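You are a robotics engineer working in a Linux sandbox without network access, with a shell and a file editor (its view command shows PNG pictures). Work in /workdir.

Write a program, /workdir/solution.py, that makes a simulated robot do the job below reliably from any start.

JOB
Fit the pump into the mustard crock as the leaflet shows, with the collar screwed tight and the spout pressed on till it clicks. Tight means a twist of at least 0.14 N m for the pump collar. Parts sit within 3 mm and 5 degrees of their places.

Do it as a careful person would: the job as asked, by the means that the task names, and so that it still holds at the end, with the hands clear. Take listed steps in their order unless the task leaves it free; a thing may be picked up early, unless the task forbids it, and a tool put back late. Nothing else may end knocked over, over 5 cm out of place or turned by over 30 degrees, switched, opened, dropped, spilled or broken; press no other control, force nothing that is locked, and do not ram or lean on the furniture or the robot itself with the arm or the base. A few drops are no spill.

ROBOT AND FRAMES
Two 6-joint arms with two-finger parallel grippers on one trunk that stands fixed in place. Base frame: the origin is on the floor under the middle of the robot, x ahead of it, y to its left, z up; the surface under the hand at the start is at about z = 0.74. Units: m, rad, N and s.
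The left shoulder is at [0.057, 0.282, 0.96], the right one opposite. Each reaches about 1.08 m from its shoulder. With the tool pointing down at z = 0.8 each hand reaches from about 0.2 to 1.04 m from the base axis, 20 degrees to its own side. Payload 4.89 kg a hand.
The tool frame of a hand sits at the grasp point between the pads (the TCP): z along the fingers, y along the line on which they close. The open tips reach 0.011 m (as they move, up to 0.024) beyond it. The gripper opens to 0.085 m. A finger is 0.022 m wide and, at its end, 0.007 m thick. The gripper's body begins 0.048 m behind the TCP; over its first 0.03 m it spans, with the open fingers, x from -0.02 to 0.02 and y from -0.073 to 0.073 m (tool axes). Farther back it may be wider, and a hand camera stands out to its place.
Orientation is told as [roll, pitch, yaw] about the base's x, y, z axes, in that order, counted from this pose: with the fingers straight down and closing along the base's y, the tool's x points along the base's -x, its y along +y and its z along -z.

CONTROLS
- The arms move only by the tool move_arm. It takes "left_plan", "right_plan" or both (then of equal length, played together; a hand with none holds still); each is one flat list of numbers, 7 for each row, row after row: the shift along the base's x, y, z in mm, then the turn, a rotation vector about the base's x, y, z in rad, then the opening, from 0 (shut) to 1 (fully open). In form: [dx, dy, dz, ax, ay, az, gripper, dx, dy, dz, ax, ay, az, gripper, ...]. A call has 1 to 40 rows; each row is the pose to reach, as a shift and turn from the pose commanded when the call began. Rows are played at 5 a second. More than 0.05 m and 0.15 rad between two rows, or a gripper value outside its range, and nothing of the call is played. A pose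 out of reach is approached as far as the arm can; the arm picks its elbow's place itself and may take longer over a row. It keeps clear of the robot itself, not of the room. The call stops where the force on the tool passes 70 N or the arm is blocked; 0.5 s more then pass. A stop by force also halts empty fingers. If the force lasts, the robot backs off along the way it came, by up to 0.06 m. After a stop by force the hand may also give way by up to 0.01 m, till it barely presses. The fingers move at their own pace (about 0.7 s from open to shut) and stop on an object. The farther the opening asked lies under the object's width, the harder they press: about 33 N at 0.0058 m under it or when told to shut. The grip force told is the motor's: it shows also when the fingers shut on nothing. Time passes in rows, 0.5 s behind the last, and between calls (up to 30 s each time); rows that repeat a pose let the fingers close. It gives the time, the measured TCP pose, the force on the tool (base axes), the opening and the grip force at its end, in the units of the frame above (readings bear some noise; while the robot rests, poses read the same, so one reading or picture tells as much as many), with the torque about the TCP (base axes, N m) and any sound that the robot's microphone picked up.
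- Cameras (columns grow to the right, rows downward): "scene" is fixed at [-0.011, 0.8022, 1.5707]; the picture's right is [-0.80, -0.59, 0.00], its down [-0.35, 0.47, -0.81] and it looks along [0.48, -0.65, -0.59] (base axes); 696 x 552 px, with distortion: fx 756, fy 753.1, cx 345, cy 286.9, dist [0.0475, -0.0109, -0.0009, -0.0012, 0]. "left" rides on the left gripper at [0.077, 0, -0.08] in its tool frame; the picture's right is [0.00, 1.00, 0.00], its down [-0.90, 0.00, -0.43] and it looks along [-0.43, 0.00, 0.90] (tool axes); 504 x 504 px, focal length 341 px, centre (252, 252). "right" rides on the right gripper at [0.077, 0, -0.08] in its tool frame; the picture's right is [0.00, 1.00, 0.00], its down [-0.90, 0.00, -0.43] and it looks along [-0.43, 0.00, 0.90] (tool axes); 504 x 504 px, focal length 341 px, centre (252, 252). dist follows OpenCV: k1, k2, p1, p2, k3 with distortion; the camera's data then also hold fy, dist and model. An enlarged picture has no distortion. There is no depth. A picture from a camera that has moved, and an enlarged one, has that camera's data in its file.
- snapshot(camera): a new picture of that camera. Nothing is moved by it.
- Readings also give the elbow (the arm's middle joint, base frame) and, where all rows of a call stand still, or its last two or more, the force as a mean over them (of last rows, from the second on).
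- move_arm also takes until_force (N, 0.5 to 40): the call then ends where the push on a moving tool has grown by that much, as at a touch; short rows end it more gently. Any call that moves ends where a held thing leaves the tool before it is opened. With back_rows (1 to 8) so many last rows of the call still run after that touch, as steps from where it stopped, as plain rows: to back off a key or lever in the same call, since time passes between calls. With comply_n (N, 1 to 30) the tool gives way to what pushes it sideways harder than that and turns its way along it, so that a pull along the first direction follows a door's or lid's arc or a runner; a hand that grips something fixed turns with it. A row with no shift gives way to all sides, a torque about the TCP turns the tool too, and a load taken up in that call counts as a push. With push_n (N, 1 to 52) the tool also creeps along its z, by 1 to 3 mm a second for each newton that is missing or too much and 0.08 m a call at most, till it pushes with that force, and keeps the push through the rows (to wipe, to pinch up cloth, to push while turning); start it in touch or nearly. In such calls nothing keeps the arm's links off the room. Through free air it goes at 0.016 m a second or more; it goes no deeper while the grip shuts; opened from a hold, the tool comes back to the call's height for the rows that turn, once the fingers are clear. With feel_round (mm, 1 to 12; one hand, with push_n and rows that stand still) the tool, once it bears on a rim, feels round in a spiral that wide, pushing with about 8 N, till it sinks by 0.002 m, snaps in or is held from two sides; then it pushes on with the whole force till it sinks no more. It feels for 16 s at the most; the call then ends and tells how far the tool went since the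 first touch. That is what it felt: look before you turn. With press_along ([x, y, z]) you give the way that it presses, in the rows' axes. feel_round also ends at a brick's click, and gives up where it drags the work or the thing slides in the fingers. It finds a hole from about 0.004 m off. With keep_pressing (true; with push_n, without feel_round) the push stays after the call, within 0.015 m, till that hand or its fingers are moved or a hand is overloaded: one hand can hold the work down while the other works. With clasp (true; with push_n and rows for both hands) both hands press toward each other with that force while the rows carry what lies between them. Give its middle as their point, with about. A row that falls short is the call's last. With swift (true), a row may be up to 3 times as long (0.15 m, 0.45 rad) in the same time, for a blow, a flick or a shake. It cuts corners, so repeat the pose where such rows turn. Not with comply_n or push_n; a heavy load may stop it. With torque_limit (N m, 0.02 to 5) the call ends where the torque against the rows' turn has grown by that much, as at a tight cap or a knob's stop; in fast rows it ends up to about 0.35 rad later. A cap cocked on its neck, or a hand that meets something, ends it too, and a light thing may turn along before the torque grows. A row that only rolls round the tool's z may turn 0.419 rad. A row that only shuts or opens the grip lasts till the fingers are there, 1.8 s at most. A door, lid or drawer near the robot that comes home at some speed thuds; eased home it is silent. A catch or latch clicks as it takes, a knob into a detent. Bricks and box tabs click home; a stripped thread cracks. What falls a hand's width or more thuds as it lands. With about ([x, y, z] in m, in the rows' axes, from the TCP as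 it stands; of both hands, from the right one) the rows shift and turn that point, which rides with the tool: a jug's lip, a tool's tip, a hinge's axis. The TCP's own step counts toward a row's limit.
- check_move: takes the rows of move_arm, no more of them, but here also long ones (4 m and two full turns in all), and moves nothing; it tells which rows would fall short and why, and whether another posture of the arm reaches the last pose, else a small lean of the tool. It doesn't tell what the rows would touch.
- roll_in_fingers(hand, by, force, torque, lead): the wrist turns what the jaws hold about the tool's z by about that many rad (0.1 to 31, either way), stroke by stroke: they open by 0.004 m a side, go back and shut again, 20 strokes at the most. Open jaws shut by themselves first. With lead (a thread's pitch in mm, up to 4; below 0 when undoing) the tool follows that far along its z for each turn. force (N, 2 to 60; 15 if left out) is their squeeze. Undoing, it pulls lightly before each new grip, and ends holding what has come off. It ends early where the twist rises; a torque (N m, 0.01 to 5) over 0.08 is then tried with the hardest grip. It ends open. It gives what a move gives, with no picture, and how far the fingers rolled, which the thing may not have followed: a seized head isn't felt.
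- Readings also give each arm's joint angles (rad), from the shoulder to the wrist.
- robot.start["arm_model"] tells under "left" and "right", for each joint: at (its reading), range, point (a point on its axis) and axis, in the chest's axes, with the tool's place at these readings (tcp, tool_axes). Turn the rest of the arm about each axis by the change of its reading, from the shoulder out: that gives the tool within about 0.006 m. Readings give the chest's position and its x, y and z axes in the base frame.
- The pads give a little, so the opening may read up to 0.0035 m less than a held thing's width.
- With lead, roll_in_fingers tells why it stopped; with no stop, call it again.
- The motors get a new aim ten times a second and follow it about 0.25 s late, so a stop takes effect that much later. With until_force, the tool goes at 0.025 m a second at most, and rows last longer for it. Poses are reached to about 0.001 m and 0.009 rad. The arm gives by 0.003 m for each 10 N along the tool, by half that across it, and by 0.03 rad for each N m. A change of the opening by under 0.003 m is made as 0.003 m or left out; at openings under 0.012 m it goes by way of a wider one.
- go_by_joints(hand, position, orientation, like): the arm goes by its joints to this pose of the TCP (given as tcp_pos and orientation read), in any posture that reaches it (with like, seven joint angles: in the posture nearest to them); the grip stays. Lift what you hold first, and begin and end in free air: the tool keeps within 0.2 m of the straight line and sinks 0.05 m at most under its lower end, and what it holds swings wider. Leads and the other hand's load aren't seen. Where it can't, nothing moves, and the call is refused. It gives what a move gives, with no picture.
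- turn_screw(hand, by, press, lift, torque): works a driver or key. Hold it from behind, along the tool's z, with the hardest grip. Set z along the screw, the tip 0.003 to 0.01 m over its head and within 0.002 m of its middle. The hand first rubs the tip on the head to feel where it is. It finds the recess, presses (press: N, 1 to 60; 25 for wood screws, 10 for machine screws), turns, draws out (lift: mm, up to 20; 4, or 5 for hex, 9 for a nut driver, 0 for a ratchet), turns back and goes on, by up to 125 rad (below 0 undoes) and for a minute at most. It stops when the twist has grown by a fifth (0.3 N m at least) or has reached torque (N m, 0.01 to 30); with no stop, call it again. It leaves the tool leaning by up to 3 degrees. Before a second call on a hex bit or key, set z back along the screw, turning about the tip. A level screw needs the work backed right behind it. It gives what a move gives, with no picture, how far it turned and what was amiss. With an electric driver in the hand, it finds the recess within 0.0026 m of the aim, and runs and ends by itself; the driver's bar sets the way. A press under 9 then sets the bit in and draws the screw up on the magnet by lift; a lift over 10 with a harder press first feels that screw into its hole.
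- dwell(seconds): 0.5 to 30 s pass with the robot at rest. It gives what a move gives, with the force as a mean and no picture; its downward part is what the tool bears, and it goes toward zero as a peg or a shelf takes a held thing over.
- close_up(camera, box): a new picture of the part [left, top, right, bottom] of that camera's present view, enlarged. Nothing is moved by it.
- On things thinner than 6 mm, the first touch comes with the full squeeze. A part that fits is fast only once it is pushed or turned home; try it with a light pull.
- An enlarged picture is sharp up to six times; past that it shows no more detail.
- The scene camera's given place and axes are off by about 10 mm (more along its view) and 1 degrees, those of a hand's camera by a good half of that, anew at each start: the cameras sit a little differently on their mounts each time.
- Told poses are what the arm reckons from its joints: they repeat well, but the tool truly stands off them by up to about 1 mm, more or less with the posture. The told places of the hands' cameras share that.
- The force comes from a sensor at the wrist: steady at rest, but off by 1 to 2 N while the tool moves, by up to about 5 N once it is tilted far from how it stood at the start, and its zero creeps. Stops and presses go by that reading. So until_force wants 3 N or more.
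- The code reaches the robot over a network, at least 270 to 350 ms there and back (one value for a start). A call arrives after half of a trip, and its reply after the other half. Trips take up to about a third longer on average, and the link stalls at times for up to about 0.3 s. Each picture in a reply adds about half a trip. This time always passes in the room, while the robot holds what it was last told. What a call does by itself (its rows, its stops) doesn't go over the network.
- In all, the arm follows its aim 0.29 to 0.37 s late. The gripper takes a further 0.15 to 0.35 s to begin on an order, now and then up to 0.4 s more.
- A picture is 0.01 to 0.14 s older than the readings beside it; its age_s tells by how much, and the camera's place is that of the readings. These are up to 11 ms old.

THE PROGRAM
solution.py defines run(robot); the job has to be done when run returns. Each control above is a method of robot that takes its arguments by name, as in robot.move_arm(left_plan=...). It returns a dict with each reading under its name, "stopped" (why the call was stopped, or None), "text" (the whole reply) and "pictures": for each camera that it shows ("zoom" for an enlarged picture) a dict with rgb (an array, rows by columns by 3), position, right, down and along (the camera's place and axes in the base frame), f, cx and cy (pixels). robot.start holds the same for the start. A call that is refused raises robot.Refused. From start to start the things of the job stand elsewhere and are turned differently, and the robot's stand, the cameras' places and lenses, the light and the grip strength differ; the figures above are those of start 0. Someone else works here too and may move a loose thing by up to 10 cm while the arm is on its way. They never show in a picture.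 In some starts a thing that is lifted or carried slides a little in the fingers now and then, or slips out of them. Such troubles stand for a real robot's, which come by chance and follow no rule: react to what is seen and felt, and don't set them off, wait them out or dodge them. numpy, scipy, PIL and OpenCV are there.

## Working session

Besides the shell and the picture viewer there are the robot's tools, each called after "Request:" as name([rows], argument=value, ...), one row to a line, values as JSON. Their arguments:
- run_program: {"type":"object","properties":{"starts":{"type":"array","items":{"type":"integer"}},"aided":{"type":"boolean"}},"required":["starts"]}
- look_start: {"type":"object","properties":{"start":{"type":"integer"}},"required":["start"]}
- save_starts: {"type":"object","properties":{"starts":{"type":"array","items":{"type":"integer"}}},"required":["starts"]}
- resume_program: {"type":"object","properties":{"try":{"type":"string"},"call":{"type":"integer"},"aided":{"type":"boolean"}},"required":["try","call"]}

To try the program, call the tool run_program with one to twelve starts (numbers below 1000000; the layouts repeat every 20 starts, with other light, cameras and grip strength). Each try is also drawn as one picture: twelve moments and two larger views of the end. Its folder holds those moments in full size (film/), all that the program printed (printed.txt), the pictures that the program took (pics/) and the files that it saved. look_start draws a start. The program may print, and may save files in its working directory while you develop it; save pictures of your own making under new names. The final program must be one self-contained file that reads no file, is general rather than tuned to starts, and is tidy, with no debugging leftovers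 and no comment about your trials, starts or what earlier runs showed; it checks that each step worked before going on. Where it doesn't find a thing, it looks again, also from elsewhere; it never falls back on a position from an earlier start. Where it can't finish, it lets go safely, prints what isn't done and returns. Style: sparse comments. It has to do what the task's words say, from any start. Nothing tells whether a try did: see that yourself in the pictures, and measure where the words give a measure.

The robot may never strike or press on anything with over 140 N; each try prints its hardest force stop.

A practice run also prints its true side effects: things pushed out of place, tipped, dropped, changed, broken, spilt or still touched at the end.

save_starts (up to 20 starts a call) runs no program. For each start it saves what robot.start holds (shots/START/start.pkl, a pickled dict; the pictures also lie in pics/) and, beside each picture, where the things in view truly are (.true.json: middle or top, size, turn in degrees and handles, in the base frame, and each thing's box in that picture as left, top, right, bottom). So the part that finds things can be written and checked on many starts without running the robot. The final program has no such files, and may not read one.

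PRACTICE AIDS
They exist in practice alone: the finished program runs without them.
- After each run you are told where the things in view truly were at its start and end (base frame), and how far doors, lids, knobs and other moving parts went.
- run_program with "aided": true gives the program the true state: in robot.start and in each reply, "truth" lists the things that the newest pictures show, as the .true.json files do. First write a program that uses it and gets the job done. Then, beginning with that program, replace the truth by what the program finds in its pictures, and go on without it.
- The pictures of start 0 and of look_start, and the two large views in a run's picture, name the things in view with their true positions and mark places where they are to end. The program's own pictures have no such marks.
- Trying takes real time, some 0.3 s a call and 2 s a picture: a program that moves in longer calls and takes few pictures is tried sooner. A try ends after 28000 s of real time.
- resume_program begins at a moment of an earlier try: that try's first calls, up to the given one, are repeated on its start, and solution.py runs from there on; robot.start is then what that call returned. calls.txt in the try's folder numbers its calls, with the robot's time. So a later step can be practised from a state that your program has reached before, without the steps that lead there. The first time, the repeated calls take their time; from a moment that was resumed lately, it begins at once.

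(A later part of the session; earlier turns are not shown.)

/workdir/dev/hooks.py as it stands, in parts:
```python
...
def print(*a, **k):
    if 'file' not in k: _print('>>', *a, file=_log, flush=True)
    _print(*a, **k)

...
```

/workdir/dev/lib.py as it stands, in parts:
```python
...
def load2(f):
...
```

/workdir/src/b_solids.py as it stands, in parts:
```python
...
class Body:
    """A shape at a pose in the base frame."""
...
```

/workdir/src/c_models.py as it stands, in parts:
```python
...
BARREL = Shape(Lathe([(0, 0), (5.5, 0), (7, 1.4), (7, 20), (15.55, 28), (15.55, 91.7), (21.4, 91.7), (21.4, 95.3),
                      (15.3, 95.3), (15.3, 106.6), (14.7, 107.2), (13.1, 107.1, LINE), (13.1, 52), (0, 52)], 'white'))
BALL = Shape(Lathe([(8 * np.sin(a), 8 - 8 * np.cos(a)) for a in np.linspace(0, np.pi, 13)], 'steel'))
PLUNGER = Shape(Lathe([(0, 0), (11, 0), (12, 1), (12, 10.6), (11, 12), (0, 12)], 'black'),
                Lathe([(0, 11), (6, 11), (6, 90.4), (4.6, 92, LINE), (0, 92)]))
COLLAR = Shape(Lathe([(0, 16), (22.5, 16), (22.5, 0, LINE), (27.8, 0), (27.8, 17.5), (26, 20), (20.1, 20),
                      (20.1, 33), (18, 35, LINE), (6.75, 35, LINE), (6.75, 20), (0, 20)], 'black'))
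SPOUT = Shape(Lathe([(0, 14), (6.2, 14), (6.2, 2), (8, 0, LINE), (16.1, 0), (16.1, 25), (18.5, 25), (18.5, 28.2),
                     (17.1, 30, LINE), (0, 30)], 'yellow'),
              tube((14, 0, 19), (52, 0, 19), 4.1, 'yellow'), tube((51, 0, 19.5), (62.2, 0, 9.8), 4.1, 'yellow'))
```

```bash
cd /workdir; cat src/q_job.py
```

```text
# ---------------------------------------------------------------- the job

TIGHT = 0.22
STROKE = 3.0
LEAD = 3 * MM
THREAD_TRAVEL = 9 * MM
BALL_SEAT = 27 * MM


class Mishap(Exception):
    """A step went wrong in a way that another go may mend."""


class Job:
    def __init__(self, robot):
        self.arms = Arms(robot)
        self.room = Room(self.arms)
        self.things = self.room.things
        self.seated = set()
        self.stale = set()
        self.front = np.pi
        self.side = 'left'
        self.held = self.grip = self.source = None

    def prepare(self):
        views = survey(self.room)
        for name in ('barrel', 'spout', 'collar', 'plunger', 'ball'):
            body = find(PARTS[name], views, self.room)
            if body:
                self.things[name] = body
        self.front = heading(-self.things['board'].pose[:3, 0])

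    def persist(self, step, part):
        """Does the step, with a new look and another go after each mishap."""
        for go in range(10):
            try:
                if go:
                    self.look_again(part)
                return step(part)
            except Mishap as trouble:
                print(f'{part.name}: {trouble}')
                self.stale.add(part.name)
                self.put_back()
        raise GiveUp(f'the {part.name} went wrong too often')

    def fit(self, part):
        if part.name not in self.seated:
            self.fetch(part)
            self.insert(part)
            if not self.in_seat(part, list(SIDES)):
                raise Mishap('it is not in its seat')

    # ------------------------------------------------------------ looking

    def look_again(self, part):
        """Finds the crock anew, and sees whether the part is on it."""
        room, crock = self.room, self.things['crock']
        views = [view for side, sign in SIDES.items() for view in room.views(
            side, [(crock.middle, 0.4, 0, 90), (crock.middle, 0.38, -80 * sign, 50)])]
        _, moved = best_shift(views, crock, square_grid(0.12, 0.003), [])
        moved = fitted(views, moved, np.array([0.005, 0.005] + [1e-5] * 4), (4, 3, 2, 1.5), [])
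        if edge_share(views, moved, []) < 0.4:
            raise Mishap('the crock does not show')
        for name in ('crock', *self.seated - {'ball'}):
            body = self.things[name]
            self.things[name] = Body(body.shape, shifted(body.pose, moved.middle - crock.middle))
        mouth = mouth_of(part, room)
        if not any(room.visit(self.side, viewpoint(mouth, 0.25, azimuth, 60)) for azimuth in (0, 40, -40)):
            raise Mishap('the hand did not get to the crock')
        self.in_seat(part, self.watch(mouth))

    def locate(self, part):
        """Looks for the part round its last place, then all over the table."""
        board = self.things['board'].pose
        last = self.things.pop(part.name, None)
        rounds = []
        if last:
            spot = np.r_[last.middle[:2], self.room.table_z + 0.02]
            rounds.append([('left' if spot[1] > board[1, 3] else 'right', spot)])
        for ahead in (-0.08, 0.04, -0.2):
            rounds.append([(side, placed(board, (ahead, sign * aside, 0.01)))
                           for side, sign in SIDES.items() for aside in (0.08, 0.3)])
        for spots in rounds:
            views = []
            for side, spot in spots:
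                sign = SIDES[side]
                views += self.room.views(side, [(spot, 0.33, 0, 85), (spot, 0.33, -80 * sign, 50),
                                                (spot, 0.33, -150 * sign, 65), (spot, 0.33, 50 * sign, 60)])
            body = find(part, views, self.room)
            if body:
                self.things[part.name] = body
                self.stale.discard(part.name)
                return
        if not self.room.false_sightings:
            raise GiveUp(f'the {part.name} was not found')
        self.room.false_sightings.clear()
        raise Mishap('it shows nowhere else')

    def glance(self, part):
        """Brings the part's pose up to date from the working hand's camera."""
        body, others = self.things[part.name], self.room.occluders(part.name)
        view = self.arms.look(self.side, body.skin())
        _, body = best_shift([view], body, square_grid(0.006, 0.0015), others)
        body = fitted([view], body, part.slack(4, 0.3, 0.2, 4), (3, 2, 1.5, 1, 1), others)
        if match(part, body, [view], self.room) < 0.85 * SURE:
            raise Mishap('it is not where it was')
        self.things[part.name] = body
        return body

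    def watch(self, target):
        """Brings the other hand's camera to the target's side. Tells whose cameras now see it."""
        side = other(self.side)
        self.things['hand'] = hand = self.arms.hand(self.side)
        ring = target + np.array(list(itertools.product((-0.02, 0.02), (-0.02, 0.02), (-0.02, 0, 0.02))))
        stands = [viewpoint(target, 0.3, -azimuth * SIDES[side], elevation)
                  for elevation in (22, 35) for azimuth in (85, 60, 110, 35)]
        stands.sort(key=lambda tool: hand.hides(ring, placed(tool, CAMERA_AT)).sum() // 4)
        there = any(self.room.go(side, tool) for tool in stands)
        del self.things['hand']
        return [self.side, side] if there else [self.side]

    def measure(self, part, sides, options, shifts):
        """Fits the crock with what sits in it, and the best of the part's options, to new pictures.
        None unless they show the part."""
        room, foot = self.room, self.things['crock'].pose[:3, 3]
        span = np.concatenate([options[0].skin(), mouth_of(part, room) + square_grid(0.04, 0.04)])
        span[:, 2] = span[:, 2].clip(foot[2] + 0.085)
        views = [self.arms.look(side, np.concatenate([span + UP * 0.01, [foot + UP * 0.09]])) for side in sides]
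        names = ['crock', *sorted(self.seated - {'ball', part.name})]
        heights = [self.things[name].pose[2, 3] for name in names]
        stack = [Body(self.things[name].shape, frame((*foot[:2], z))) for name, z in zip(names, heights)]
        slacks = [np.r_[0.5 * MM, 0.5 * MM, (2 if name == 'crock' else 0.5) * MM, [0.1 * DEG] * 3] for name in names]
        body = best_of(part, options, shifts, views, room)
        *stack, body = adjust(views, stack + [body], slacks + [part.slack(1, 1, 1, 2)], (4, 3, 2, 1.5, 1, 1, 0.7),
                              room.occluders(part.name, *names), joined=len(names))
        if edge_share(views, stack[0], stack[1:] + [body]) < 0.4:
            raise Mishap('the crock is not where it was')
        for name, each, z in zip(names, stack, heights):
            self.things[name] = Body(each.shape, frame((*each.pose[:2, 3], z), each.pose[:3, :3]))
        return body if match(part, body, views, room) > SURE else None

    def in_seat(self, part, sides):
        """Whether the part sits on the crock as it should."""
        if part.shape is BALL:
            fits = self.ball_shows()
            if fits:
                self.things.pop('ball', None)
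        else:
            seat = seat_of(part, self.room)
            yaws = np.arange(0, 360, 10) * DEG if part.shape is SPOUT else [0]
            options = [Body(part.shape, frame(seat, yawed(self.front + yaw))) for yaw in yaws]
            shifts = np.concatenate([square_grid(0.002, 0.002) + UP * rise for rise in np.arange(-0.01, 0.04, 0.002)])
            body = self.measure(part, sides, options, shifts)
            fits = False
            if body:
                self.things[part.name] = body
                self.stale.discard(part.name)
                miss = body.pose[:3, 3] - seat_of(part, self.room)
                fits = miss[2] < 3 * MM and np.hypot(*miss[:2]) < 4 * MM and tilt_of(body.pose) < 5 * DEG
        (self.seated.add if fits else self.seated.discard)(part.name)
        return fits

    def ball_shows(self):
        """Looks down the barrel for the ball's outline."""
        mouth = mouth_of(PARTS['ball'], self.room)
        if not any(self.room.visit(self.side, viewpoint(mouth, 0.19, azimuth, 90)) for azimuth in (0, 60, -60)):
            raise Mishap('the camera did not get over the barrel')
        views = [self.arms.look(self.side, mouth + square_grid(0.015, 0.015))]
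        barrel = fitted(views, self.things['barrel'], PARTS['barrel'].slack(2, 0.1, 0.1), (2, 1.5, 1), [])
        ball = Body(BALL, frame(placed(barrel.pose, UP * BALL_SEAT)))
        _, ball = best_shift(views, ball, square_grid(0.0016, 0.0004), [])
        ball = fitted(views, ball, PARTS['ball'].slack(0.5, 0.1, 0), (0.5, 0.5), [])
        return edge_share(views, ball, []) > 0.6

    # ------------------------------------------------------------ picking and carrying

    def fetch(self, part):
        arms, room = self.arms, self.room
        if part.name in self.stale or part.name not in self.things:
            self.locate(part)
        # Till the jaws have proved it, this may be a false sighting.
        room.false_sightings.append(self.things[part.name])
        for side in SIDES:
            room.park(side)
        plan = plan_picking(part, self.front, room)
        if plan is None:
            raise Mishap('there is no way to take it')
        self.side, grip, opening, way = plan
        if not arms.travel(self.side, way, opening):
            raise Mishap('the hand did not get there')
        self.grasp(part, grip)
        room.false_sightings.pop()
        tool = arms.tool(self.side)
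        self.held, self.grip, self.source = part, grip, self.things.pop(part.name).pose
        self.stale.add(part.name)
        eased = shifted(tool, UP * 0.012)
        self.carry(between(tool, eased, 0.005) + between(eased, lifted(part, grip, tool, room), 0.02))

    def grasp(self, part, grip):
        """Comes in from the backed pose, with a look before and after, and shuts the jaws."""
        arms, side = self.arms, self.side
        grasp = self.glance(part).pose @ inverse(grip.pose)
        arms.line(side, backed(grasp, 0.045))
        if arms.line(side, grasp, 0.005, until_force=5):
            arms.line(side, backed(arms.tool(side), 1 * MM))
        try:
            miss = placed(inverse(arms.tool(side)), (self.glance(part).pose @ inverse(grip.pose))[:3, 3])
            if abs(miss[2]) > 3.5 * MM or np.hypot(*miss[:2]) > 6 * MM:
                raise Mishap('the fingers are not round it')
            if abs(miss[1]) > 0.7 * MM or abs(miss[0]) > 2 * MM:
                shift = arms.tool(side)[:3, :2] @ miss[:2]
                arms.line(side, shifted(arms.tool(side), shift * (1, 1, shift[2] > 0)), until_force=5)
            opening = arms.openings[side]
            arms.jaws(side, 0)
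            if abs(arms.gap(side) - grip.width) > 3.5 * MM:
                arms.jaws(side, opening)
                raise Mishap('the jaws did not close on it')
        except Mishap:
            arms.line(side, backed(arms.tool(side)), 0.02)
            raise

    def carry(self, poses, **options):
        arms, side = self.arms, self.side
        arms.play(side, poses, **options)
        if arms.gap(side) < max(self.grip.width - 8 * MM, self.grip.width / 2):
            self.set_free()
            arms.line(side, shifted(arms.tool(side), UP * 0.04), 0.02)
            raise Mishap('it slipped out of the fingers')

    def set_free(self):
        self.things[self.held.name] = Body(self.held.shape, self.arms.tool(self.side) @ self.grip.pose)
        self.held = None

    def release(self):
        arms, side = self.arms, self.side
        arms.jaws(side, min(arms.gap(side) + 0.012, FULL_GAP))
        arms.line(side, backed(arms.tool(side), 0.015), 0.005)
        arms.line(side, backed(arms.tool(side), APPROACH - 0.015), 0.02)

    def put_back(self):
        """Sets what the hand holds down where it was taken from, or else straight below."""
        arms, room, side, part = self.arms, self.room, self.side, self.held
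        if not part:
            return
        room.park(other(side))
        home = self.source @ inverse(self.grip.pose)
        ways = room.routes(side, arms.tool(side), lifted(part, self.grip, home, room), arms.joints(side),
                           loaded(part, self.grip))
        arms.play(side, next(ways, [[]])[0])
        down = min(arms.tool(side)[2, 3] - home[2, 3], 0.3) + 0.003
        arms.line(side, shifted(arms.tool(side), -UP * down), 0.005, until_force=4)
        self.set_free()
        self.release()

    # ------------------------------------------------------------ putting in

    def hover(self, part):
        """Carries the part to above its seat and brings the other camera up."""
        arms, room, side = self.arms, self.room, self.side
        room.park(other(side))
        way = plan_placing(part, side, self.grip, arms.tool(side), arms.joints(side), self.front, room)
        if way is None:
            raise Mishap('there is no way to put it in from this grip')
        self.carry(way + way[-1:])
        if np.linalg.norm(arms.tool(side)[:3, 3] - way[-1][:3, 3]) > 0.01:
            raise Mishap('the arm did not get there with it')
        return self.watch(mouth_of(part, room) + UP * 0.02)

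    def see_grip(self, part, sides):
        """Measures how the part sits in the fingers, where it may have slid or swung."""
        tool = self.arms.tool(self.side)
        pose = tool @ self.grip.pose
        pitches, slides = [0], np.arange(-8, 3)[:, None] * UP * MM
        if part.shape is not BALL:
            pitches = sorted(range(-90, 91, 5), key=abs)
            slides = np.array([(x, 0, z) for x in range(-12, 13, 2) for z in range(-20, 21, 2)]) * MM @ tool[:3, :3].T
        options = [Body(part.shape, twisted(pose, np.r_[0, 0, 0, tool[:3, 1] * pitch * DEG],
                                            placed(pose, self.grip.contact))) for pitch in pitches]
        body = self.measure(part, sides, options, slides)
        if body is None:
            self.carry([tool])
            raise Mishap('it does not show in the hand as it should')
        self.grip = Grip(inverse(tool) @ body.pose, self.grip.width, self.grip.contact)
        return body.pose

    def aim(self, part, sides):
        """Brings the part square over its guide; False if it has swung too far for that."""
        for _ in range(4):
            pose = self.see_grip(part, sides)
            upright = np.zeros(3) if part.shape is BALL else swing(pose[:3, 2], UP)
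            if np.linalg.norm(upright) > 12 * DEG:
                return False
            shift = mouth_of(part, self.room) + UP * 0.007 - pose[:3, 3]
            tool = self.arms.tool(self.side)
            goal = twisted(tool, np.r_[shift, upright], pose[:3, 3])
            self.carry(between(tool, goal, 0.01, 0.05) + [goal], until_force=6)
            if np.linalg.norm(shift) < (3 if part.shape is BALL else 1.5) * MM and np.linalg.norm(upright) < 1.5 * DEG:
                break
        return True

    def lower(self, part):
        """Lowers the part as far as the hand can go with it; False if it catches on the way."""
        arms, room = self.arms, self.room
        above = arms.tool(self.side)
        foot = (above @ self.grip.pose)[:3, 3]
        entered = shifted(above, mouth_of(part, room) - UP * min(0.7 * part.depth, 0.04) - foot)
        seated = shifted(above, seat_of(part, room) - foot)
        short = min(shortfall(part, self.grip, seated, room), part.leeway + 4 * MM)
        end = shifted(seated, UP * (short if short or part.shape is BALL else -3 * MM))
        way = between(above, entered, 0.004) + between(entered, end, 0.004)
        self.carry([pose for pose in way if pose[2, 3] > end[2, 3]] + [end], until_force=5)
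        if arms.tool(self.side)[2, 3] - seated[2, 3] < min(short, part.leeway) + 4.5 * MM:
            return True
        self.carry(between(arms.tool(self.side), above, 0.005))
        return False

    def insert(self, part):
        sides = self.hover(part)
        for _ in range(5):
            if not self.aim(part, sides):
                sides = self.hover(part)
            elif self.lower(part):
                self.set_free()
                self.release()
                return
        raise Mishap('it caught on the way in')

    # ------------------------------------------------------------ making fast

    def take_seated(self, part, grip):
        if not self.room.visit(self.side, backed(self.things[part.name].pose @ inverse(grip.pose)), grip.width + 0.014):
            raise Mishap('the hand did not get there')
        self.grasp(part, grip)

    def leave_seated(self, part, grip):
        """Lets go and gives the part's pose as the cameras then see it."""
        self.things[part.name] = Body(part.shape, self.arms.tool(self.side) @ grip.pose)
        self.release()
        if not self.in_seat(part, self.watch(self.things[part.name].middle)):
            raise Mishap('it has left its seat')
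        return self.things[part.name].pose

    def roll(self, angle, step, lead=0, **options):
        """Turns the hand about the upright, following that lead. Tells how far, and what stopped it."""
        start = self.arms.tool(self.side)
        poses = [twisted(start, np.r_[0, 0, lead * a / (2 * np.pi), 0, 0, a], start[:3, 3])
                 for a in np.linspace(0, angle, int(abs(angle) / step) + 2)[1:]]
        stopped = self.arms.play(self.side, poses, **options)
        done = heading(self.arms.tool(self.side)[:3, 0]) - heading(start[:3, 0])
        return wrapped(done - angle / 2) + angle / 2, stopped or ''

    def tighten(self, part):
        """Screws the collar down till the twist rises, then slowly till that has passed what counts as tight."""
        self.fit(part)
        arms, side, grip = self.arms, self.side, part.grips[0]
        self.things['collar'] = Body(COLLAR, frame(self.things['collar'].pose[:3, 3], yawed(STROKE / 2)))
        self.take_seated(part, grip)
        slow, tight = 0, False
        for _ in range(16):
            if slow:
                done, stopped = self.roll(-0.58, 0.015, LEAD, torque_limit=TIGHT)
            else:
                done, stopped = self.roll(-STROKE, 0.1, LEAD, torque_limit=0.08)
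            tight = slow and 'torque' in stopped
            if tight or stopped and 'torque' not in stopped:
                break
            slow = 2 if stopped else max(slow - 1, 0)
            # The jaws open between strokes, so each stroke's twist counts from nothing.
            arms.jaws(side, grip.width + 0.012)
            self.roll(-done, 0.25)
            arms.jaws(side, 0)
        pose = self.leave_seated(part, grip)
        if not tight or pose[2, 3] > seat_of(part, self.room)[2] - THREAD_TRAVEL + 2.5 * MM:
            raise Mishap('it is not tight yet')

    def press(self, part):
        """Turns the spout's nozzle to the front and presses the spout on till it clicks."""
        self.fit(part)
        arms, side, pose = self.arms, self.side, self.things['spout'].pose
        for force in (27, 27, 33, 39, 39):
            off = wrapped(self.front - heading(pose[:3, 0]))
            if 'snap' in arms.sounds and abs(off) < 2 * DEG:
                return
            step = np.clip(off, -1.7, 1.7)
            halfway = frame(axes=yawed(heading(pose[:3, 0]) + step / 2))
            grip = min((grip for grip in part.grips if lean_of(inverse(grip.pose)) < DEG and not grip.contact[0]),
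                       key=lambda grip: angle_between(halfway @ inverse(grip.pose), frame(axes=FINGERS_DOWN))
                       + 3 * abs(grip.pose[1, 0]))
            self.things['spout'] = Body(SPOUT, frame(pose[:3, 3], yawed(heading(pose[:3, 0]))))
            self.take_seated(part, grip)
            self.roll(step, 0.1)
            if step == off and 'snap' not in arms.sounds:
                arms.line(side, shifted(arms.tool(side), -UP * 0.018), 0.002, until_force=force)
            pose = self.leave_seated(part, grip)
        raise GiveUp('the spout did not click on facing the front')


def run(robot):
    job = Job(robot)
    steps = [(f'fit the {name}', job.fit, part) for name, part in PARTS.items()]
    steps.insert(-1, ('screw the collar tight', job.tighten, PARTS['collar']))
    steps.append(('press the spout on', job.press, PARTS['spout']))
    try:
        job.prepare()
        while steps:
            job.persist(*steps[0][1:])
            del steps[0]
    except (GiveUp, robot.Refused) as trouble:
        print(f'Stopped: {trouble}. Not done: ' + ', '.join(step[0] for step in steps))
        job.put_back()
    else:
        print('The pump is fitted.')
    for side in SIDES:
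        job.room.park(side)
```

```bash
cd /workdir; cat dev/hooks.py dev/drop.py dev/lib.py dev/tf.py dev/ov.py
```

```text
# ======== development hooks
import pickle, time, traceback
_log = open('log.txt', 'w'); _T = {}; _ims = []; _dump = []
np.set_printoptions(precision=1, suppress=True, linewidth=200)
def LOG(*a): print(*a, file=_log, flush=True)
_call = Arms.call
def _spy(self, name, **k):
    r = _call(self, name, **k); _spy.n = getattr(_spy, 'n', 0) + 1
    for t in r.get('truth') or []: _T[t['name'].split()[-1]] = t
    if r.get('heard') or r.get('stopped') and 'until_force' not in k and 'torque_limit' not in k:
        s = 'left' if 'left_plan' in k else 'right'
        LOG(f"   [{r['clock']:.0f}] stop", s, str(r.get('stopped'))[:50], r.get('heard'), np.array(r[s + '_tcp_pos']) * 1000, r[s + '_force'], r[s + '_ft_torque'][2])
    for p in r.get('pictures', {}).values(): _spy.raw = p['rgb']
    return r
Arms.call = _spy
_look = Arms.look
def _look2(self, side, points=None):
    v = _look(self, side, points); v.raw = _spy.raw; return v
Arms.look = _look2
def _err(name, b):
    t = _T.get(name)
    if not t or b is None: return ''
    c = placed(b.pose, {'barrel': (0, 0, .0535), 'ball': (0, 0, .008), 'plunger': (0, 0, .046), 'collar': (0, 0, .0175), 'spout': (.0235, 0, .015), 'crock': (0, 0, .0575)}[name])
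    return f"err {(c - t['centre']) / MM} tilt {tilt_of(b.pose) / DEG:.1f}/{t['tilt']}" + (f" yaw {wrapped(heading(b.pose[:3, 0]) - (t['yaw'] - 90) * DEG) / DEG:.1f}" if name == 'spout' else '')
def _draw(v, bodies, others, text):
    im = np.ascontiguousarray(((v.raw / 255.) ** 0.7 * 255).astype(np.uint8)[:, :, ::-1])
    for b in bodies:
        _, px, _, o = v.lines(b, [x for x in list(bodies) + list(others) if x is not b and x.shape is not b.shape])
        for p, oo in zip(px, o): cv2.circle(im, (int(p[0] * 16), int(p[1] * 16)), 16, (0, 255, 0) if oo else (255, 0, 255), -1, cv2.LINE_AA, 4)
    im = im[::-1, ::-1].copy(); cv2.putText(im, f'{len(_ims)} {text}', (5, 28), 0, 0.9, (0, 0, 255), 2)
    cv2.imwrite(f'o{len(_ims):03d}.jpg', im); _ims.append(0)
_match = match
def match(part, body, views, room):
    m = _match(part, body, views, room); match.last = (m, edge_share(views, body, room.occluders(part.name)), body, views); return m
def _wrap(cls, name, after):
    f = getattr(cls, name)
    def g(self, *a, **k):
        try: r = f(self, *a, **k)
        except (Mishap, GiveUp) as e:
            after(self, e, *a); raise
        after(self, r, *a); return r
    setattr(cls, name, g)
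def _g(self, r, part):
    m, e, b, vs = match.last; LOG(f'  glance o{len(_ims)}', part.name, f'm{m:.2f} e{e:.2f}', _err(part.name, b)); _draw(vs[0], [b], self.room.occluders(), f'glance {m:.2f}')
_wrap(Job, 'glance', _g)
def _m(self, r, part, sides, options, shifts):
    if isinstance(r, Exception): LOG('  measure', r)
    m, e, b, vs = match.last; body = options[0]; held = self.held
    LOG(f"  measure o{len(_ims)} {'held' if held else 'seat'}", part.name, len(vs), f'm{m:.2f}', 'moved', (b.pose[:3, 3] - body.pose[:3, 3]) / MM, f'{angle_between(b.pose, body.pose) / DEG:.0f}', 'off', (b.pose[:3, 3] - (mouth_of(part, self.room) if held else seat_of(part, self.room))) / MM, _err(part.name, b), '| guide', _err(part.guide, self.things[part.guide]).split('tilt')[0][4:], f"e{edge_share(vs, self.things['crock'], self.room.occluders('crock') + [b]):.2f}")
    for v in vs: _draw(v, [b] + [self.things[n] for n in ['crock', *self.seated - {'ball', part.name}]], self.room.occluders(), f'{part.name} {m:.2f}')
_wrap(Job, 'measure', _m)
_es = edge_share
def edge_share(views, body, others):
    edge_share.last = (_es(views, body, others), views, body); return edge_share.last[0]
def _b(self, r):
    e, vs, b = edge_share.last; LOG(f'  ball o{len(_ims)} {r} {e:.2f}', _T.get('ball', {}).get('centre')); _draw(vs[0], [b], [], 'ball')
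_wrap(Job, 'ball_shows', _b)
_wrap(Job, 'look_again', lambda self, r, part: LOG('  looked again', r, _err('crock', self.things['crock']), sorted(self.seated)))
_wrap(Job, 'lower', lambda self, r, part: r is True or LOG('  lower', r, self.arms.tool(self.side)[:3, 3] * 1000))
_wrap(Job, 'prepare', lambda self, r: [LOG('found', n, _err(n, self.things.get(n))) for n in ['crock', *PARTS]])
_wrap(Job, 'locate', lambda self, r, part: LOG('located', part.name, r, _err(part.name, self.things.get(part.name)), self.things[part.name].middle * 1000 if part.name in self.things else None))
_wrap(Job, 'persist', lambda self, r, step, part: LOG(f"== {part.name} {r} at {self.arms.reading['clock']:.0f} s"))
_wrap(Job, 'grasp', lambda self, r, part, grip: LOG(f'  grasp {r} gap {self.arms.gap(self.side) * 1000:.1f}'))
_wrap(Job, 'roll', lambda self, r, angle, *a: angle < 0 and LOG(f'   roll {r[0]:.2f} {str(r[1])[-75:-40]}', self.arms.tool(self.side)[:3, 3] * 1000, self.arms.reading[self.side + '_force'], self.arms.reading[self.side + '_ft_torque'][2]))
_plan = plan_picking
def plan_picking(part, front, room):
    t = time.process_time(); p = _plan(part, front, room)
    if p:
        g = room.things[part.name].pose @ inverse(p[1].pose)
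        LOG(f'plan {part.name} {p[0]} w{p[1].width * 1000:.0f} open {p[2] * 1000:.0f} pick lean {lean_of(g) / DEG:.0f} x', g[:3, 0], 'z', g[:3, 2], f'place lean {lean_of(inverse(p[1].pose)) / DEG:.0f}', f'{time.process_time() - t:.1f}s')
    else: LOG('plan none', part.name, f'{time.process_time() - t:.1f}s')
    return p
_find = find; _nf = [0]
def find(part, views, room):
    if _nf[0] >= 5 or _nf[0] == 4:
        pickle.dump(dict(part=part.name, views=[dict(rgb=v.raw, f=v.f, cx=v.centre[0] + .5, cy=v.centre[1] + .5, side=v.side, tool=v.tool, pose=v.pose, hands=[(0.085, h.pose) for h in v.hands]) for v in views], mounts=room.arms.mounts, things={n: b.pose for n, b in room.things.items()}, truth=dict(_T), reading={k: v for k, v in room.arms.reading.items() if k != 'pictures'}), open(f'find{_nf[0]:02d}.pkl', 'wb'))
    _nf[0] += 1
    return _find(part, views, room)
_print = print
def print(*a, **k):
    if 'file' not in k: _print('>>', *a, file=_log, flush=True)
    _print(*a, **k)

_run = run
def run(robot):
    try: _run(robot)
    except Exception: LOG(traceback.format_exc()); raise
    LOG('end', [(n, t['centre'], t['yaw'], t['tilt']) for n, t in _T.items() if n in ('crock', *PARTS)])

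# drops each part once, early in its carry
TUMBLE = True; _rng = None; _dropped = set(); DROP = ('barrel', 'ball', 'plunger', 'collar', 'spout')
_carry = Job.carry
def _carry2(self, poses, **o):
    global _rng
    if _rng is None: _rng = np.random.default_rng(int(self.arms.robot.start['pictures']['left']['rgb'].sum()))
    n = self.held.name; self._n = getattr(self, '_n', {}); self._n[n] = self._n.get(n, 0) + 1
    if n in DROP and n not in _dropped and (self._n[n] == 2 or _rng.random() < 0.4):
        _dropped.add(n); k = _rng.integers(1, min(len(poses), 6) + 1)
        self.arms.play(self.side, poses[:k - 1]) if k > 1 else None
        if n != 'ball' and TUMBLE:
            t = self.arms.tool(self.side); a = _rng.uniform(0, 6.28); g = twisted(shifted(t, UP * max(0, 0.93 - t[2, 3])), np.r_[0, 0, 0, np.cos(a), np.sin(a), 0] * _rng.uniform(0.4, 0.9), t[:3, 3])
            g = shifted(g, (-0.06, 0, 0)); self.arms.line(self.side, shifted(t, UP * max(0, 0.93 - t[2, 3]))); self.arms.line(self.side, g); poses = [g] * (k + 2)
        self.arms.play(self.side, poses[k - 1:k + 1], self.grip.width + 0.004); self.arms.play(self.side, [shifted(self.arms.tool(self.side), UP * 0.01)] * 3)
        LOG('>> DROPPED', n, 'from', self.arms.tool(self.side)[:3, 3] * 1000)
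        self.arms.jaws(self.side, 0); poses = [self.arms.tool(self.side)]
    return _carry(self, poses, **o)
Job.carry = _carry2
import glob,pickle,sys,time
for _f in sorted(glob.glob('/workdir/src/*.py')):
    exec(compile(open(_f).read(),_f,'exec'))
OPEN=hand_shape(0.085)
def load(f):
    D=pickle.load(open(f,'rb'))
    V=[]
    for p in D['views']:
        v=View(p,p['side'],p['tool'],MOUNT,[Body(OPEN,p['tool'])]); v.tag=p['tag']; v.raw=p['rgb']; V.append(v)
    return D,V
def draw(v,bodies,others=(),scale=1,crop=None,gamma=1.0,size=None,flip=True):
    im=np.clip((getattr(v,'raw',v.rgb)/255.)**gamma*255,0,255).astype(np.uint8)[:,:,::-1]
    x0=y0=0
    if crop is not None:
        c=v.project(bodies[0].middle); h=int(crop/v.pixel_size(bodies[0].middle))
        x0,y0=int(c[0])-h,int(c[1])-h
        im=cv2.warpAffine(np.ascontiguousarray(im),np.float32([[1,0,-x0],[0,1,-y0]]),(2*h,2*h))
    if size: scale=size/im.shape[0]
    im=cv2.resize(im,(int(round(im.shape[1]*scale)),int(round(im.shape[0]*scale))),interpolation=cv2.INTER_CUBIC)
    for b in bodies:
        _,px,_,o=v.lines(b,[x for x in list(bodies)+list(others) if x is not b])
        for p,oo in zip(px,o):
            q=((p-[x0,y0]+0.5)*scale-0.5)*16
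            cv2.circle(im,(int(q[0]),int(q[1])),14,(0,255,0) if oo else (255,0,255),-1,cv2.LINE_AA,4)
    return im[::-1,::-1].copy() if flip else im
def sheet(ims,nc,f='/tmp/a.png'):
    h,w=ims[0].shape[:2]; nr=(len(ims)+nc-1)//nc; W=np.zeros((nr*h,nc*w,3),np.uint8)
    for i,im in enumerate(ims): W[(i//nc)*h:(i//nc+1)*h,(i%nc)*w:(i%nc+1)*w]=cv2.resize(im,(w,h))
    cv2.imwrite(f,W)
np.set_printoptions(precision=2,suppress=True,linewidth=200)
SH={'pump barrel':BARREL,'valve ball':BALL,'pump plunger':PLUNGER,'pump collar':COLLAR,'pump spout':SPOUT}
def load2(f):
    D=pickle.load(open(f,'rb')); V=[]
    for p in D['views']:
        v=View(p,p['side'],p['tool'],D['mounts'][p['side']],[Body(hand_shape(round(g,3)),t) for g,t in p['hands']]); v.raw=p['rgb']
        if 'pose' in p: v.pose=p['pose']
        V.append(v)
    room=Room(None); room.set_board(D['things']['board']); room.things['crock']=Body(CROCK,D['things']['crock'])
    room.table_z=room.things['crock'].pose[2,3]-0.012
    return D,V,room
def truebody(t):
    sh=SH[t['name']]; y=(t['yaw']-90)*DEG; P=np.array([*t['centre'][:2],t['foot_top_z'][0]])
    if sh is SPOUT: P-=0.0235*np.array([np.cos(y),np.sin(y),0])
    return Body(sh,frame(P,yawed(y)))
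SETS=sorted(glob.glob('/workdir/runs/01[23]_start*/data.pkl'))
exec(open('/workdir/dev/lib.py').read())
ims=[]; LOGS=[]
_m=match
def match(part,body,views,room):
    m=_m(part,body,views,room); LOGS.append((m,body,m,m)); return m
for f in SETS[int(sys.argv[1])::2]:
    D,V,room=load2(f); o=f.split('/')[-2][9:]
    for n in ('barrel','spout','collar','plunger','ball'):
        p=PARTS[n]
        t0=time.time(); LOGS.clear(); b=find(p,V,room); t=[t for k,t in D['truth'].items() if n in k][0]
        if b is None: o+=f' | {n} NONE {[round(l[0],2) for l in LOGS]}'; continue
        room.things[n]=b; m=max(l[0] for l in LOGS)
        if n in sys.argv[2:]: ims+=[draw(v,[b],room.occluders(n),size=240,crop=b.shape.radius*1.2,gamma=0.7) for v in sorted([v for v in V if v.inside(v.project(b.middle),10)],key=lambda v:v.pixel_size(b.middle))[:4]]
        tb=truebody(t); e=(b.pose[:3,3]-tb.pose[:3,3])/MM
        wrong=[l[0] for l in LOGS if np.linalg.norm(l[1].middle-b.middle)>0.03]
        o+=f" | {n[:3]} {m:.2f}/{max(wrong,default=0):.2f} "+(f"{np.linalg.norm(e):.1f}" if not t['tilt'] else f"LY t{tilt_of(b.pose)/DEG:.0f}/{t['tilt']}")+(f" y{wrapped(heading(b.pose[:3,0])-heading(tb.pose[:3,0]))/DEG:.1f}" if n=='spout' and not t['tilt'] else '')+f" {time.time()-t0:.0f}s"
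    print(o,flush=True)
if ims: sheet(ims,8,'/tmp/a%s.png'%sys.argv[1])
import cv2,numpy as np,sys,glob
d=sorted(glob.glob('/workdir/runs/'+sys.argv[1]+('' if 'start' in sys.argv[1] else '_*')))[0]
ids=[]
for a in sys.argv[2:]:
    ids+=list(range(int(a.split('-')[0]),int(a.split('-')[1])+1)) if '-' in a else [int(a)]
ims=[cv2.imread(f'{d}/o{i:03d}.jpg') for i in ids]; ims=[i for i in ims if i is not None]
nc=min(len(ims),5 if len(ims)>8 else 4); S=min(504,1500//nc); nr=(len(ims)+nc-1)//nc
W=np.zeros((nr*S,nc*S,3),np.uint8)
for k,i in enumerate(ims): W[k//nc*S:k//nc*S+S,k%nc*S:k%nc*S+S]=cv2.resize(i,(S,S),interpolation=cv2.INTER_AREA)
cv2.imwrite('/tmp/a.png',W)
```

```bash
cd /workdir; head -40 runs/022_start15/log.txt | cut -c1-200; ls runs/022_start15 | grep -v '^o' 
```

```text
found crock err [-0.2 -0.6  0.3] tilt 0.0/0
found barrel err [ 0.3 -0.3  0.3] tilt 0.0/0
found ball err [-1.  -0.1 -0.3] tilt 0.0/0
found plunger err [-0.1  0.4 -0.2] tilt 0.0/0
found collar err [-0.3 -1.3  0.3] tilt 0.0/0
found spout err [-0.8 -1.3 -0.2] tilt 0.0/0 yaw 0.1
plan barrel left w31 open 51 pick lean 0 x [-1.  0.  0.] z [ 0.  0. -1.] place lean 0 0.8s
  glance o0 barrel m0.71 e0.73 err [-0.4 -0.3  0.2] tilt 0.3/0
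  glance o1 barrel m0.76 e0.74 err [-1.   0.   0.7] tilt 0.2/0
  grasp None gap 30.3
>> DROPPED barrel from [701.  185.5 934.6]
>> barrel: it slipped out of the fingers
  measure o2 seat barrel 2 m0.18 moved [-3.1  0.2 -6.9] 0 off [-2.4 -0.1 -6.9] err [-62.8 -85.3  51.7] tilt 0.2/85 | guide [-1.2 -0.1  0.3]  e0.67
  looked again None err [-1.2 -0.1  0.3] tilt 0.1/0 []
located barrel None err [ 0.4  0.2 -0.4] tilt 85.0/85 [701.6 120.4 769.5]
plan none barrel 0.1s
>> barrel: there is no way to take it
  measure o4 seat barrel 2 m0.18 moved [-1.5  4.1 -5.7] 2 off [-1.3  3.7 -5.7] err [-62.5 -83.4  52.9] tilt 2.4/85 | guide [-1.1  0.1  0.3]  e0.67
  looked again None err [-1.1  0.1  0.3] tilt 0.2/0 []
located barrel None err [-19.6   3.9  -0.4] tilt 85.0/85 [681.5 124.1 769.5]
plan none barrel 0.0s
>> barrel: there is no way to take it
  measure o6 seat barrel 2 m0.18 moved [-3.   1.5 -6.5] 1 off [-2.2  1.1 -6.5] err [-62.7 -84.6  52. ] tilt 0.7/85 | guide [-1.3 -0.   0.3]  e0.67
  looked again None err [-1.3 -0.   0.3] tilt 0.1/0 []
located barrel it shows nowhere else  None
>> barrel: it shows nowhere else
  measure o8 seat barrel 2 m0.18 moved [-2.6  0.4 -6.8] 1 off [-2.   0.9 -6.8] err [-62.4 -85.   51.8] tilt 0.6/85 | guide [-1.  -0.3  0.3]  e0.67
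  looked again None err [-1.  -0.3  0.3] tilt 0.1/0 []
located barrel None err [ 0.6  0.5 -0.4] tilt 85.0/85 [701.8 120.7 769.5]
plan barrel left w31 open 38 pick lean 21 x [-0.9  0.2  0.2] z [-0.3 -0.2 -0.9] place lean 70 0.1s
  glance o10 barrel m0.93 e0.91 err [-0.3  0.6  0. ] tilt 84.7/85
  glance o11 barrel m0.91 e0.90 err [-0.2  0.7  0.3] tilt 84.5/85
  grasp None gap 30.9
  measure o12 held barrel 2 m0.67 moved [ 0.6 -0.3  0.6] 0 off [-0.2  1.7 44.7] err [-0.6 -0.4 -1. ] tilt 0.7/1 | guide [-0.9 -1.6  0.3]  e0.85
  measure o14 held barrel 2 m0.66 moved [ 0.1 -0.9  0.4] 0 off [ 0.2 -1.   7.8] err [-0.1 -1.3  0.1] tilt 0.1/0 | guide [-0.2 -1.5  0.3]  e0.81
  measure o16 seat barrel 2 m0.82 moved [ 0.3  2.1 -0.7] 1 off [ 0.4  0.9 -0.7] err [-0.   0.1 -0.2] tilt 0.6/0 | guide [-0.3 -0.2  0.3]  e0.50
== barrel None at 663 s
plan none ball 0.1s
>> ball: there is no way to take it
  ball o18 False 0.36 [0.582, 0.175, 0.767]
calls.txt
film
film.png
find04.pkl
find05.pkl
find06.pkl
find07.pkl
find08.pkl
find09.pkl
find10.pkl
find11.pkl
find12.pkl
find13.pkl
find14.pkl
find15.pkl
find16.pkl
find17.pkl
find18.pkl
find19.pkl
find20.pkl
find21.pkl
find22.pkl
find23.pkl
find24.pkl
find25.pkl
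find26.pkl
find27.pkl
find28.pkl
find29.pkl
find30.pkl
find31.pkl
find32.pkl
find33.pkl
find34.pkl
find35.pkl
find36.pkl
find37.pkl
log.txt
pics
printed.txt
solution.py
```

```bash
cd /workdir; cat >> dev/lib.py <<'E'
SHN={'barrel':BARREL,'ball':BALL,'plunger':PLUNGER,'collar':COLLAR,'spout':SPOUT}
def load3(f):
    D,V,room=load2(f)
    for n,p in D['things'].items():
        if n in SHN: room.things[n]=Body(SHN[n],p)
    return D,V,room
E
sed -n 40,75p runs/022_start15/log.txt | cut -c1-160
cat > /tmp/t.py <<'E'
exec(open('/workdir/dev/lib.py').read())
for k in (5,10,11,12):
    D,V,room=load3(f'/workdir/runs/022_start15/find{k:02d}.pkl')
    print(k,D['part'],{n:(b.pose[:3,3]*1000).round(1).tolist() for n,b in room.things.items()}, room.table_z)
E
OMP_NUM_THREADS=1 python3 /tmp/t.py
```

```text
  ball o18 False 0.36 [0.582, 0.175, 0.767]
  looked again None err [-0.4 -0.   0.3] tilt 0.1/0 ['barrel']
located ball None err [ 9.  93.4 -7.3] tilt 0.0/0 [591.1 268.4 759.7]
plan none ball 0.1s
>> ball: there is no way to take it
  ball o19 False 0.37 [0.582, 0.175, 0.767]
  looked again None err [-0.6 -0.3  0.3] tilt 0.1/0 ['barrel']
located ball it shows nowhere else  None
>> ball: it shows nowhere else
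  ball o20 False 0.37 [0.582, 0.175, 0.767]
  looked again None err [-0.3 -0.3  0.3] tilt 0.1/0 ['barrel']
located ball None err [ 0.9 -0.8 -0.3] tilt 0.0/0 [582.9 174.2 766.7]
plan none ball 0.1s
>> ball: there is no way to take it
  ball o21 False 0.37 [0.582, 0.175, 0.767]
  looked again None err [-0.7 -0.3  0.3] tilt 0.1/0 ['barrel']
located ball None err [  33.5 -405.1  -19.3] tilt 0.0/0 [ 615.6 -230.1  747.7]
plan none ball 0.1s
>> ball: there is no way to take it
  ball o22 False 0.37 [0.582, 0.175, 0.767]
  looked again None err [-0.4 -0.3  0.3] tilt 0.1/0 ['barrel']
located ball it shows nowhere else  None
>> ball: it shows nowhere else
  ball o23 False 0.36 [0.582, 0.175, 0.767]
  looked again None err [-0.2 -0.5  0.3] tilt 0.1/0 ['barrel']
located ball None err [-0.1 -0.4 -0.3] tilt 0.0/0 [582.  174.7 766.7]
plan none ball 0.1s
>> ball: there is no way to take it
  ball o24 False 0.38 [0.582, 0.175, 0.767]
  looked again None err [-0.6 -0.   0.3] tilt 0.1/0 ['barrel']
located ball it shows nowhere else  None
>> ball: it shows nowhere else
  ball o25 False 0.38 [0.582, 0.175, 0.767]
  looked again None err [-0.6 -0.4  0.3] tilt 0.1/0 ['barrel']
located ball None err [-0.2 -0.4 -0.3] tilt 0.0/0 [581.8 174.6 766.7]
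plan none ball 0.1s
5 barrel {'board': [641.5, 34.3, 752.2], 'stands': [641.5, 34.3, 752.2], 'cup': [641.5, 34.3, 752.2], 'leaflet': [641.5, 34.3, 752.2], 'crock': [640.7, 35.0, 751.8], 'spout': [599.3, -225.3, 751.8], 'collar': [709.7, -141.3, 751.8], 'plunger': [586.9, 260.4, 751.8], 'ball': [581.0, 174.9, 758.7]} 0.7397907862785006
10 barrel {'board': [641.5, 34.3, 752.2], 'stands': [641.5, 34.3, 752.2], 'cup': [641.5, 34.3, 752.2], 'leaflet': [641.5, 34.3, 752.2], 'crock': [640.7, 35.1, 751.8], 'spout': [599.3, -225.3, 751.8], 'collar': [709.7, -141.3, 751.8], 'plunger': [586.9, 260.4, 751.8], 'ball': [581.0, 174.9, 758.7]} 0.7397887886895415
11 barrel {'board': [641.5, 34.3, 752.2], 'stands': [641.5, 34.3, 752.2], 'cup': [641.5, 34.3, 752.2], 'leaflet': [641.5, 34.3, 752.2], 'crock': [641.0, 34.8, 751.8], 'spout': [599.3, -225.3, 751.8], 'collar': [709.7, -141.3, 751.8], 'plunger': [586.9, 260.4, 751.8], 'ball': [581.0, 174.9, 758.7]} 0.7397877992171711
12 ball {'board': [641.5, 34.3, 752.2], 'stands': [641.5, 34.3, 752.2], 'cup': [641.5, 34.3, 752.2], 'leaflet': [641.5, 34.3, 752.2], 'crock': [641.7, 35.0, 751.8], 'spout': [599.3, -225.3, 751.8], 'collar': [709.7, -141.3, 751.8], 'plunger': [586.9, 260.4, 751.8], 'barrel': [641.9, 35.8, 774.3]} 0.7397867875098005
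```

```bash
cd /workdir; grep -H "glance.* ball" runs/02[012]_start*/log.txt | cut -c1-140 | sed 's/runs\///; s/\/log.txt//' | awk '{print $1,$3,$5,$6,$8,$9,$10,$11}' | head -60
```

```text
020_start0: o8 m0.82 e0.75 [-1.1 0.1 0.1] tilt
020_start0: o9 m0.85 e0.79 [-0.7 0.4 0. ]
020_start1: o8 m0.64 e0.51 [-1. -0.1 1. ]
020_start1: o9 m0.75 e0.65 [-0.4 -0. 1. ]
020_start11: o8 m0.79 e0.70 [-1.1 1.2 0.3] tilt
020_start11: o9 m0.91 e0.87 [-0.8 1.1 0.3] tilt
020_start13: o8 m0.73 e0.63 [-1. 0.4 0.4] tilt
020_start13: o9 m0.86 e0.80 [-0.2 0.3 0.4] tilt
020_start16: o8 m0.76 e0.67 [-0.1 -0.2 0.3] tilt
020_start16: o9 m0.88 e0.84 [0.3 0.1 0.2] tilt
020_start5: o8 m0.74 e0.64 [-1.6 0.2 0.7] tilt
020_start5: o9 m0.90 e0.86 [-0.7 0.1 0.7] tilt
021_start12: o16 m0.80 e0.74 [-0.4 0.1 0.7] tilt
021_start12: o17 m0.87 e0.84 [-0.4 0.1 0.7] tilt
021_start12: o19 m0.79 e0.72 [ 210.2 -182.7 19.8]
021_start12: o20 m0.38 e0.25 [ 205. -183.1 19.9]
021_start12: o22 m0.79 e0.72 [ 210.2 -183.1 19.8]
021_start12: o23 m0.38 e0.25 [ 205.1 -183. 19.9]
021_start12: o25 m0.79 e0.72 [ 210.4 -182.7 19.8]
021_start12: o26 m0.39 e0.26 [ 205. -183.1 19.9]
021_start12: o28 m0.79 e0.72 [ 210. -182.6 19.8]
021_start12: o29 m0.38 e0.25 [ 205.1 -183.1 19.9]
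021_start12: o31 m0.78 e0.70 [ 210.2 -182.8 19.8]
021_start12: o32 m0.36 e0.23 [ 205.1 -183.1 19.9]
021_start12: o34 m0.78 e0.71 [ 210.3 -182.8 19.8]
021_start12: o35 m0.38 e0.25 [ 204.9 -183.2 19.9]
021_start12: o37 m0.78 e0.70 [ 210.2 -183. 19.8]
021_start12: o38 m0.34 e0.21 [ 205. -183. 19.9]
021_start12: o40 m0.80 e0.73 [ 210.1 -183. 19.8]
021_start12: o41 m0.38 e0.25 [ 204.9 -183.1 19.9]
021_start12: o43 m0.79 e0.72 [ 210.2 -183.1 19.8]
021_start12: o44 m0.40 e0.28 [ 204.7 -183.1 19.9]
021_start14: o12 m0.72 e0.63 [-0.5 0.2 -0.2] tilt
021_start14: o13 m0.87 e0.83 [-0.2 0.4 -0.3] tilt
021_start14: o15 m0.71 e0.61 [-0.8 0.6 -0.2] tilt
021_start14: o16 m0.88 e0.84 [-0.4 0.5 -0.3] tilt
021_start15: o12 m0.70 e0.60 [-1.1 -0. -0.4] tilt
021_start15: o13 m0.88 e0.85 [-0.6 0.1 -0.5] tilt
021_start15: o15 m0.67 e0.56 [-0.9 0.3 -0.4] tilt
021_start15: o16 m0.88 e0.85 [-0.6 0.2 -0.4] tilt
021_start6: o12 m0.68 e0.57 [-1. 0.5 0.3] tilt
021_start6: o13 m0.83 e0.78 [-0.9 0.5 0.2] tilt
021_start6: o15 m0.78 e0.71 [198. 92.1 19.3] tilt
021_start6: o16 m0.31 e0.19 [193.3 92.1 19.5] tilt
021_start6: o18 m0.79 e0.72 [198. 92.3 19.3] tilt
021_start6: o19 m0.34 e0.22 [193.1 92.3 19.5] tilt
021_start6: o21 m0.79 e0.73 [198.3 92.1 19.3] tilt
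021_start6: o22 m0.38 e0.26 [193.4 92.2 19.5] tilt
021_start6: o24 m0.76 e0.68 [198.2 92.2 19.3] tilt
021_start6: o25 m0.29 e0.17 [193.3 92.3 19.5] tilt
021_start6: o27 m0.79 e0.72 [198.3 92.4 19.3] tilt
021_start6: o28 m0.29 e0.17 [193.6 92.1 19.5] tilt
021_start6: o30 m0.79 e0.71 [198. 92.2 19.3] tilt
021_start6: o31 m0.29 e0.17 [193.5 92.4 19.5] tilt
021_start6: o33 m0.80 e0.73 [198.3 92.2 19.3] tilt
021_start6: o34 m0.29 e0.17 [193.7 92.3 19.5] tilt
021_start6: o36 m0.80 e0.73 [198. 92.4 19.3] tilt
021_start6: o37 m0.29 e0.17 [193.3 92.2 19.5] tilt
021_start6: o39 m0.79 e0.72 [197.8 92. 19.3] tilt
021_start6: o40 m0.29 e0.17 [193.5 92.2 19.5] tilt
```

```bash
cd /workdir; python3 - <<'E'
import cv2,numpy as np
L=[('020_start0',8),('020_start1',8),('020_start11',8),('020_start13',8),('021_start12',16),('021_start6',12),('021_start12',19),('021_start6',15),('020_start1',9),('021_start6',16)]
W=np.zeros((500,1250,3),np.uint8)
for k,(d,i) in enumerate(L):
    im=cv2.imread(f'runs/{d}/o{i:03d}.jpg'); W[k//5*250:k//5*250+250,k%5*250:k%5*250+250]=cv2.resize(im,(250,250),interpolation=cv2.INTER_AREA)
cv2.imwrite('/tmp/a.png',W)
E
```

```text
(no output)
```

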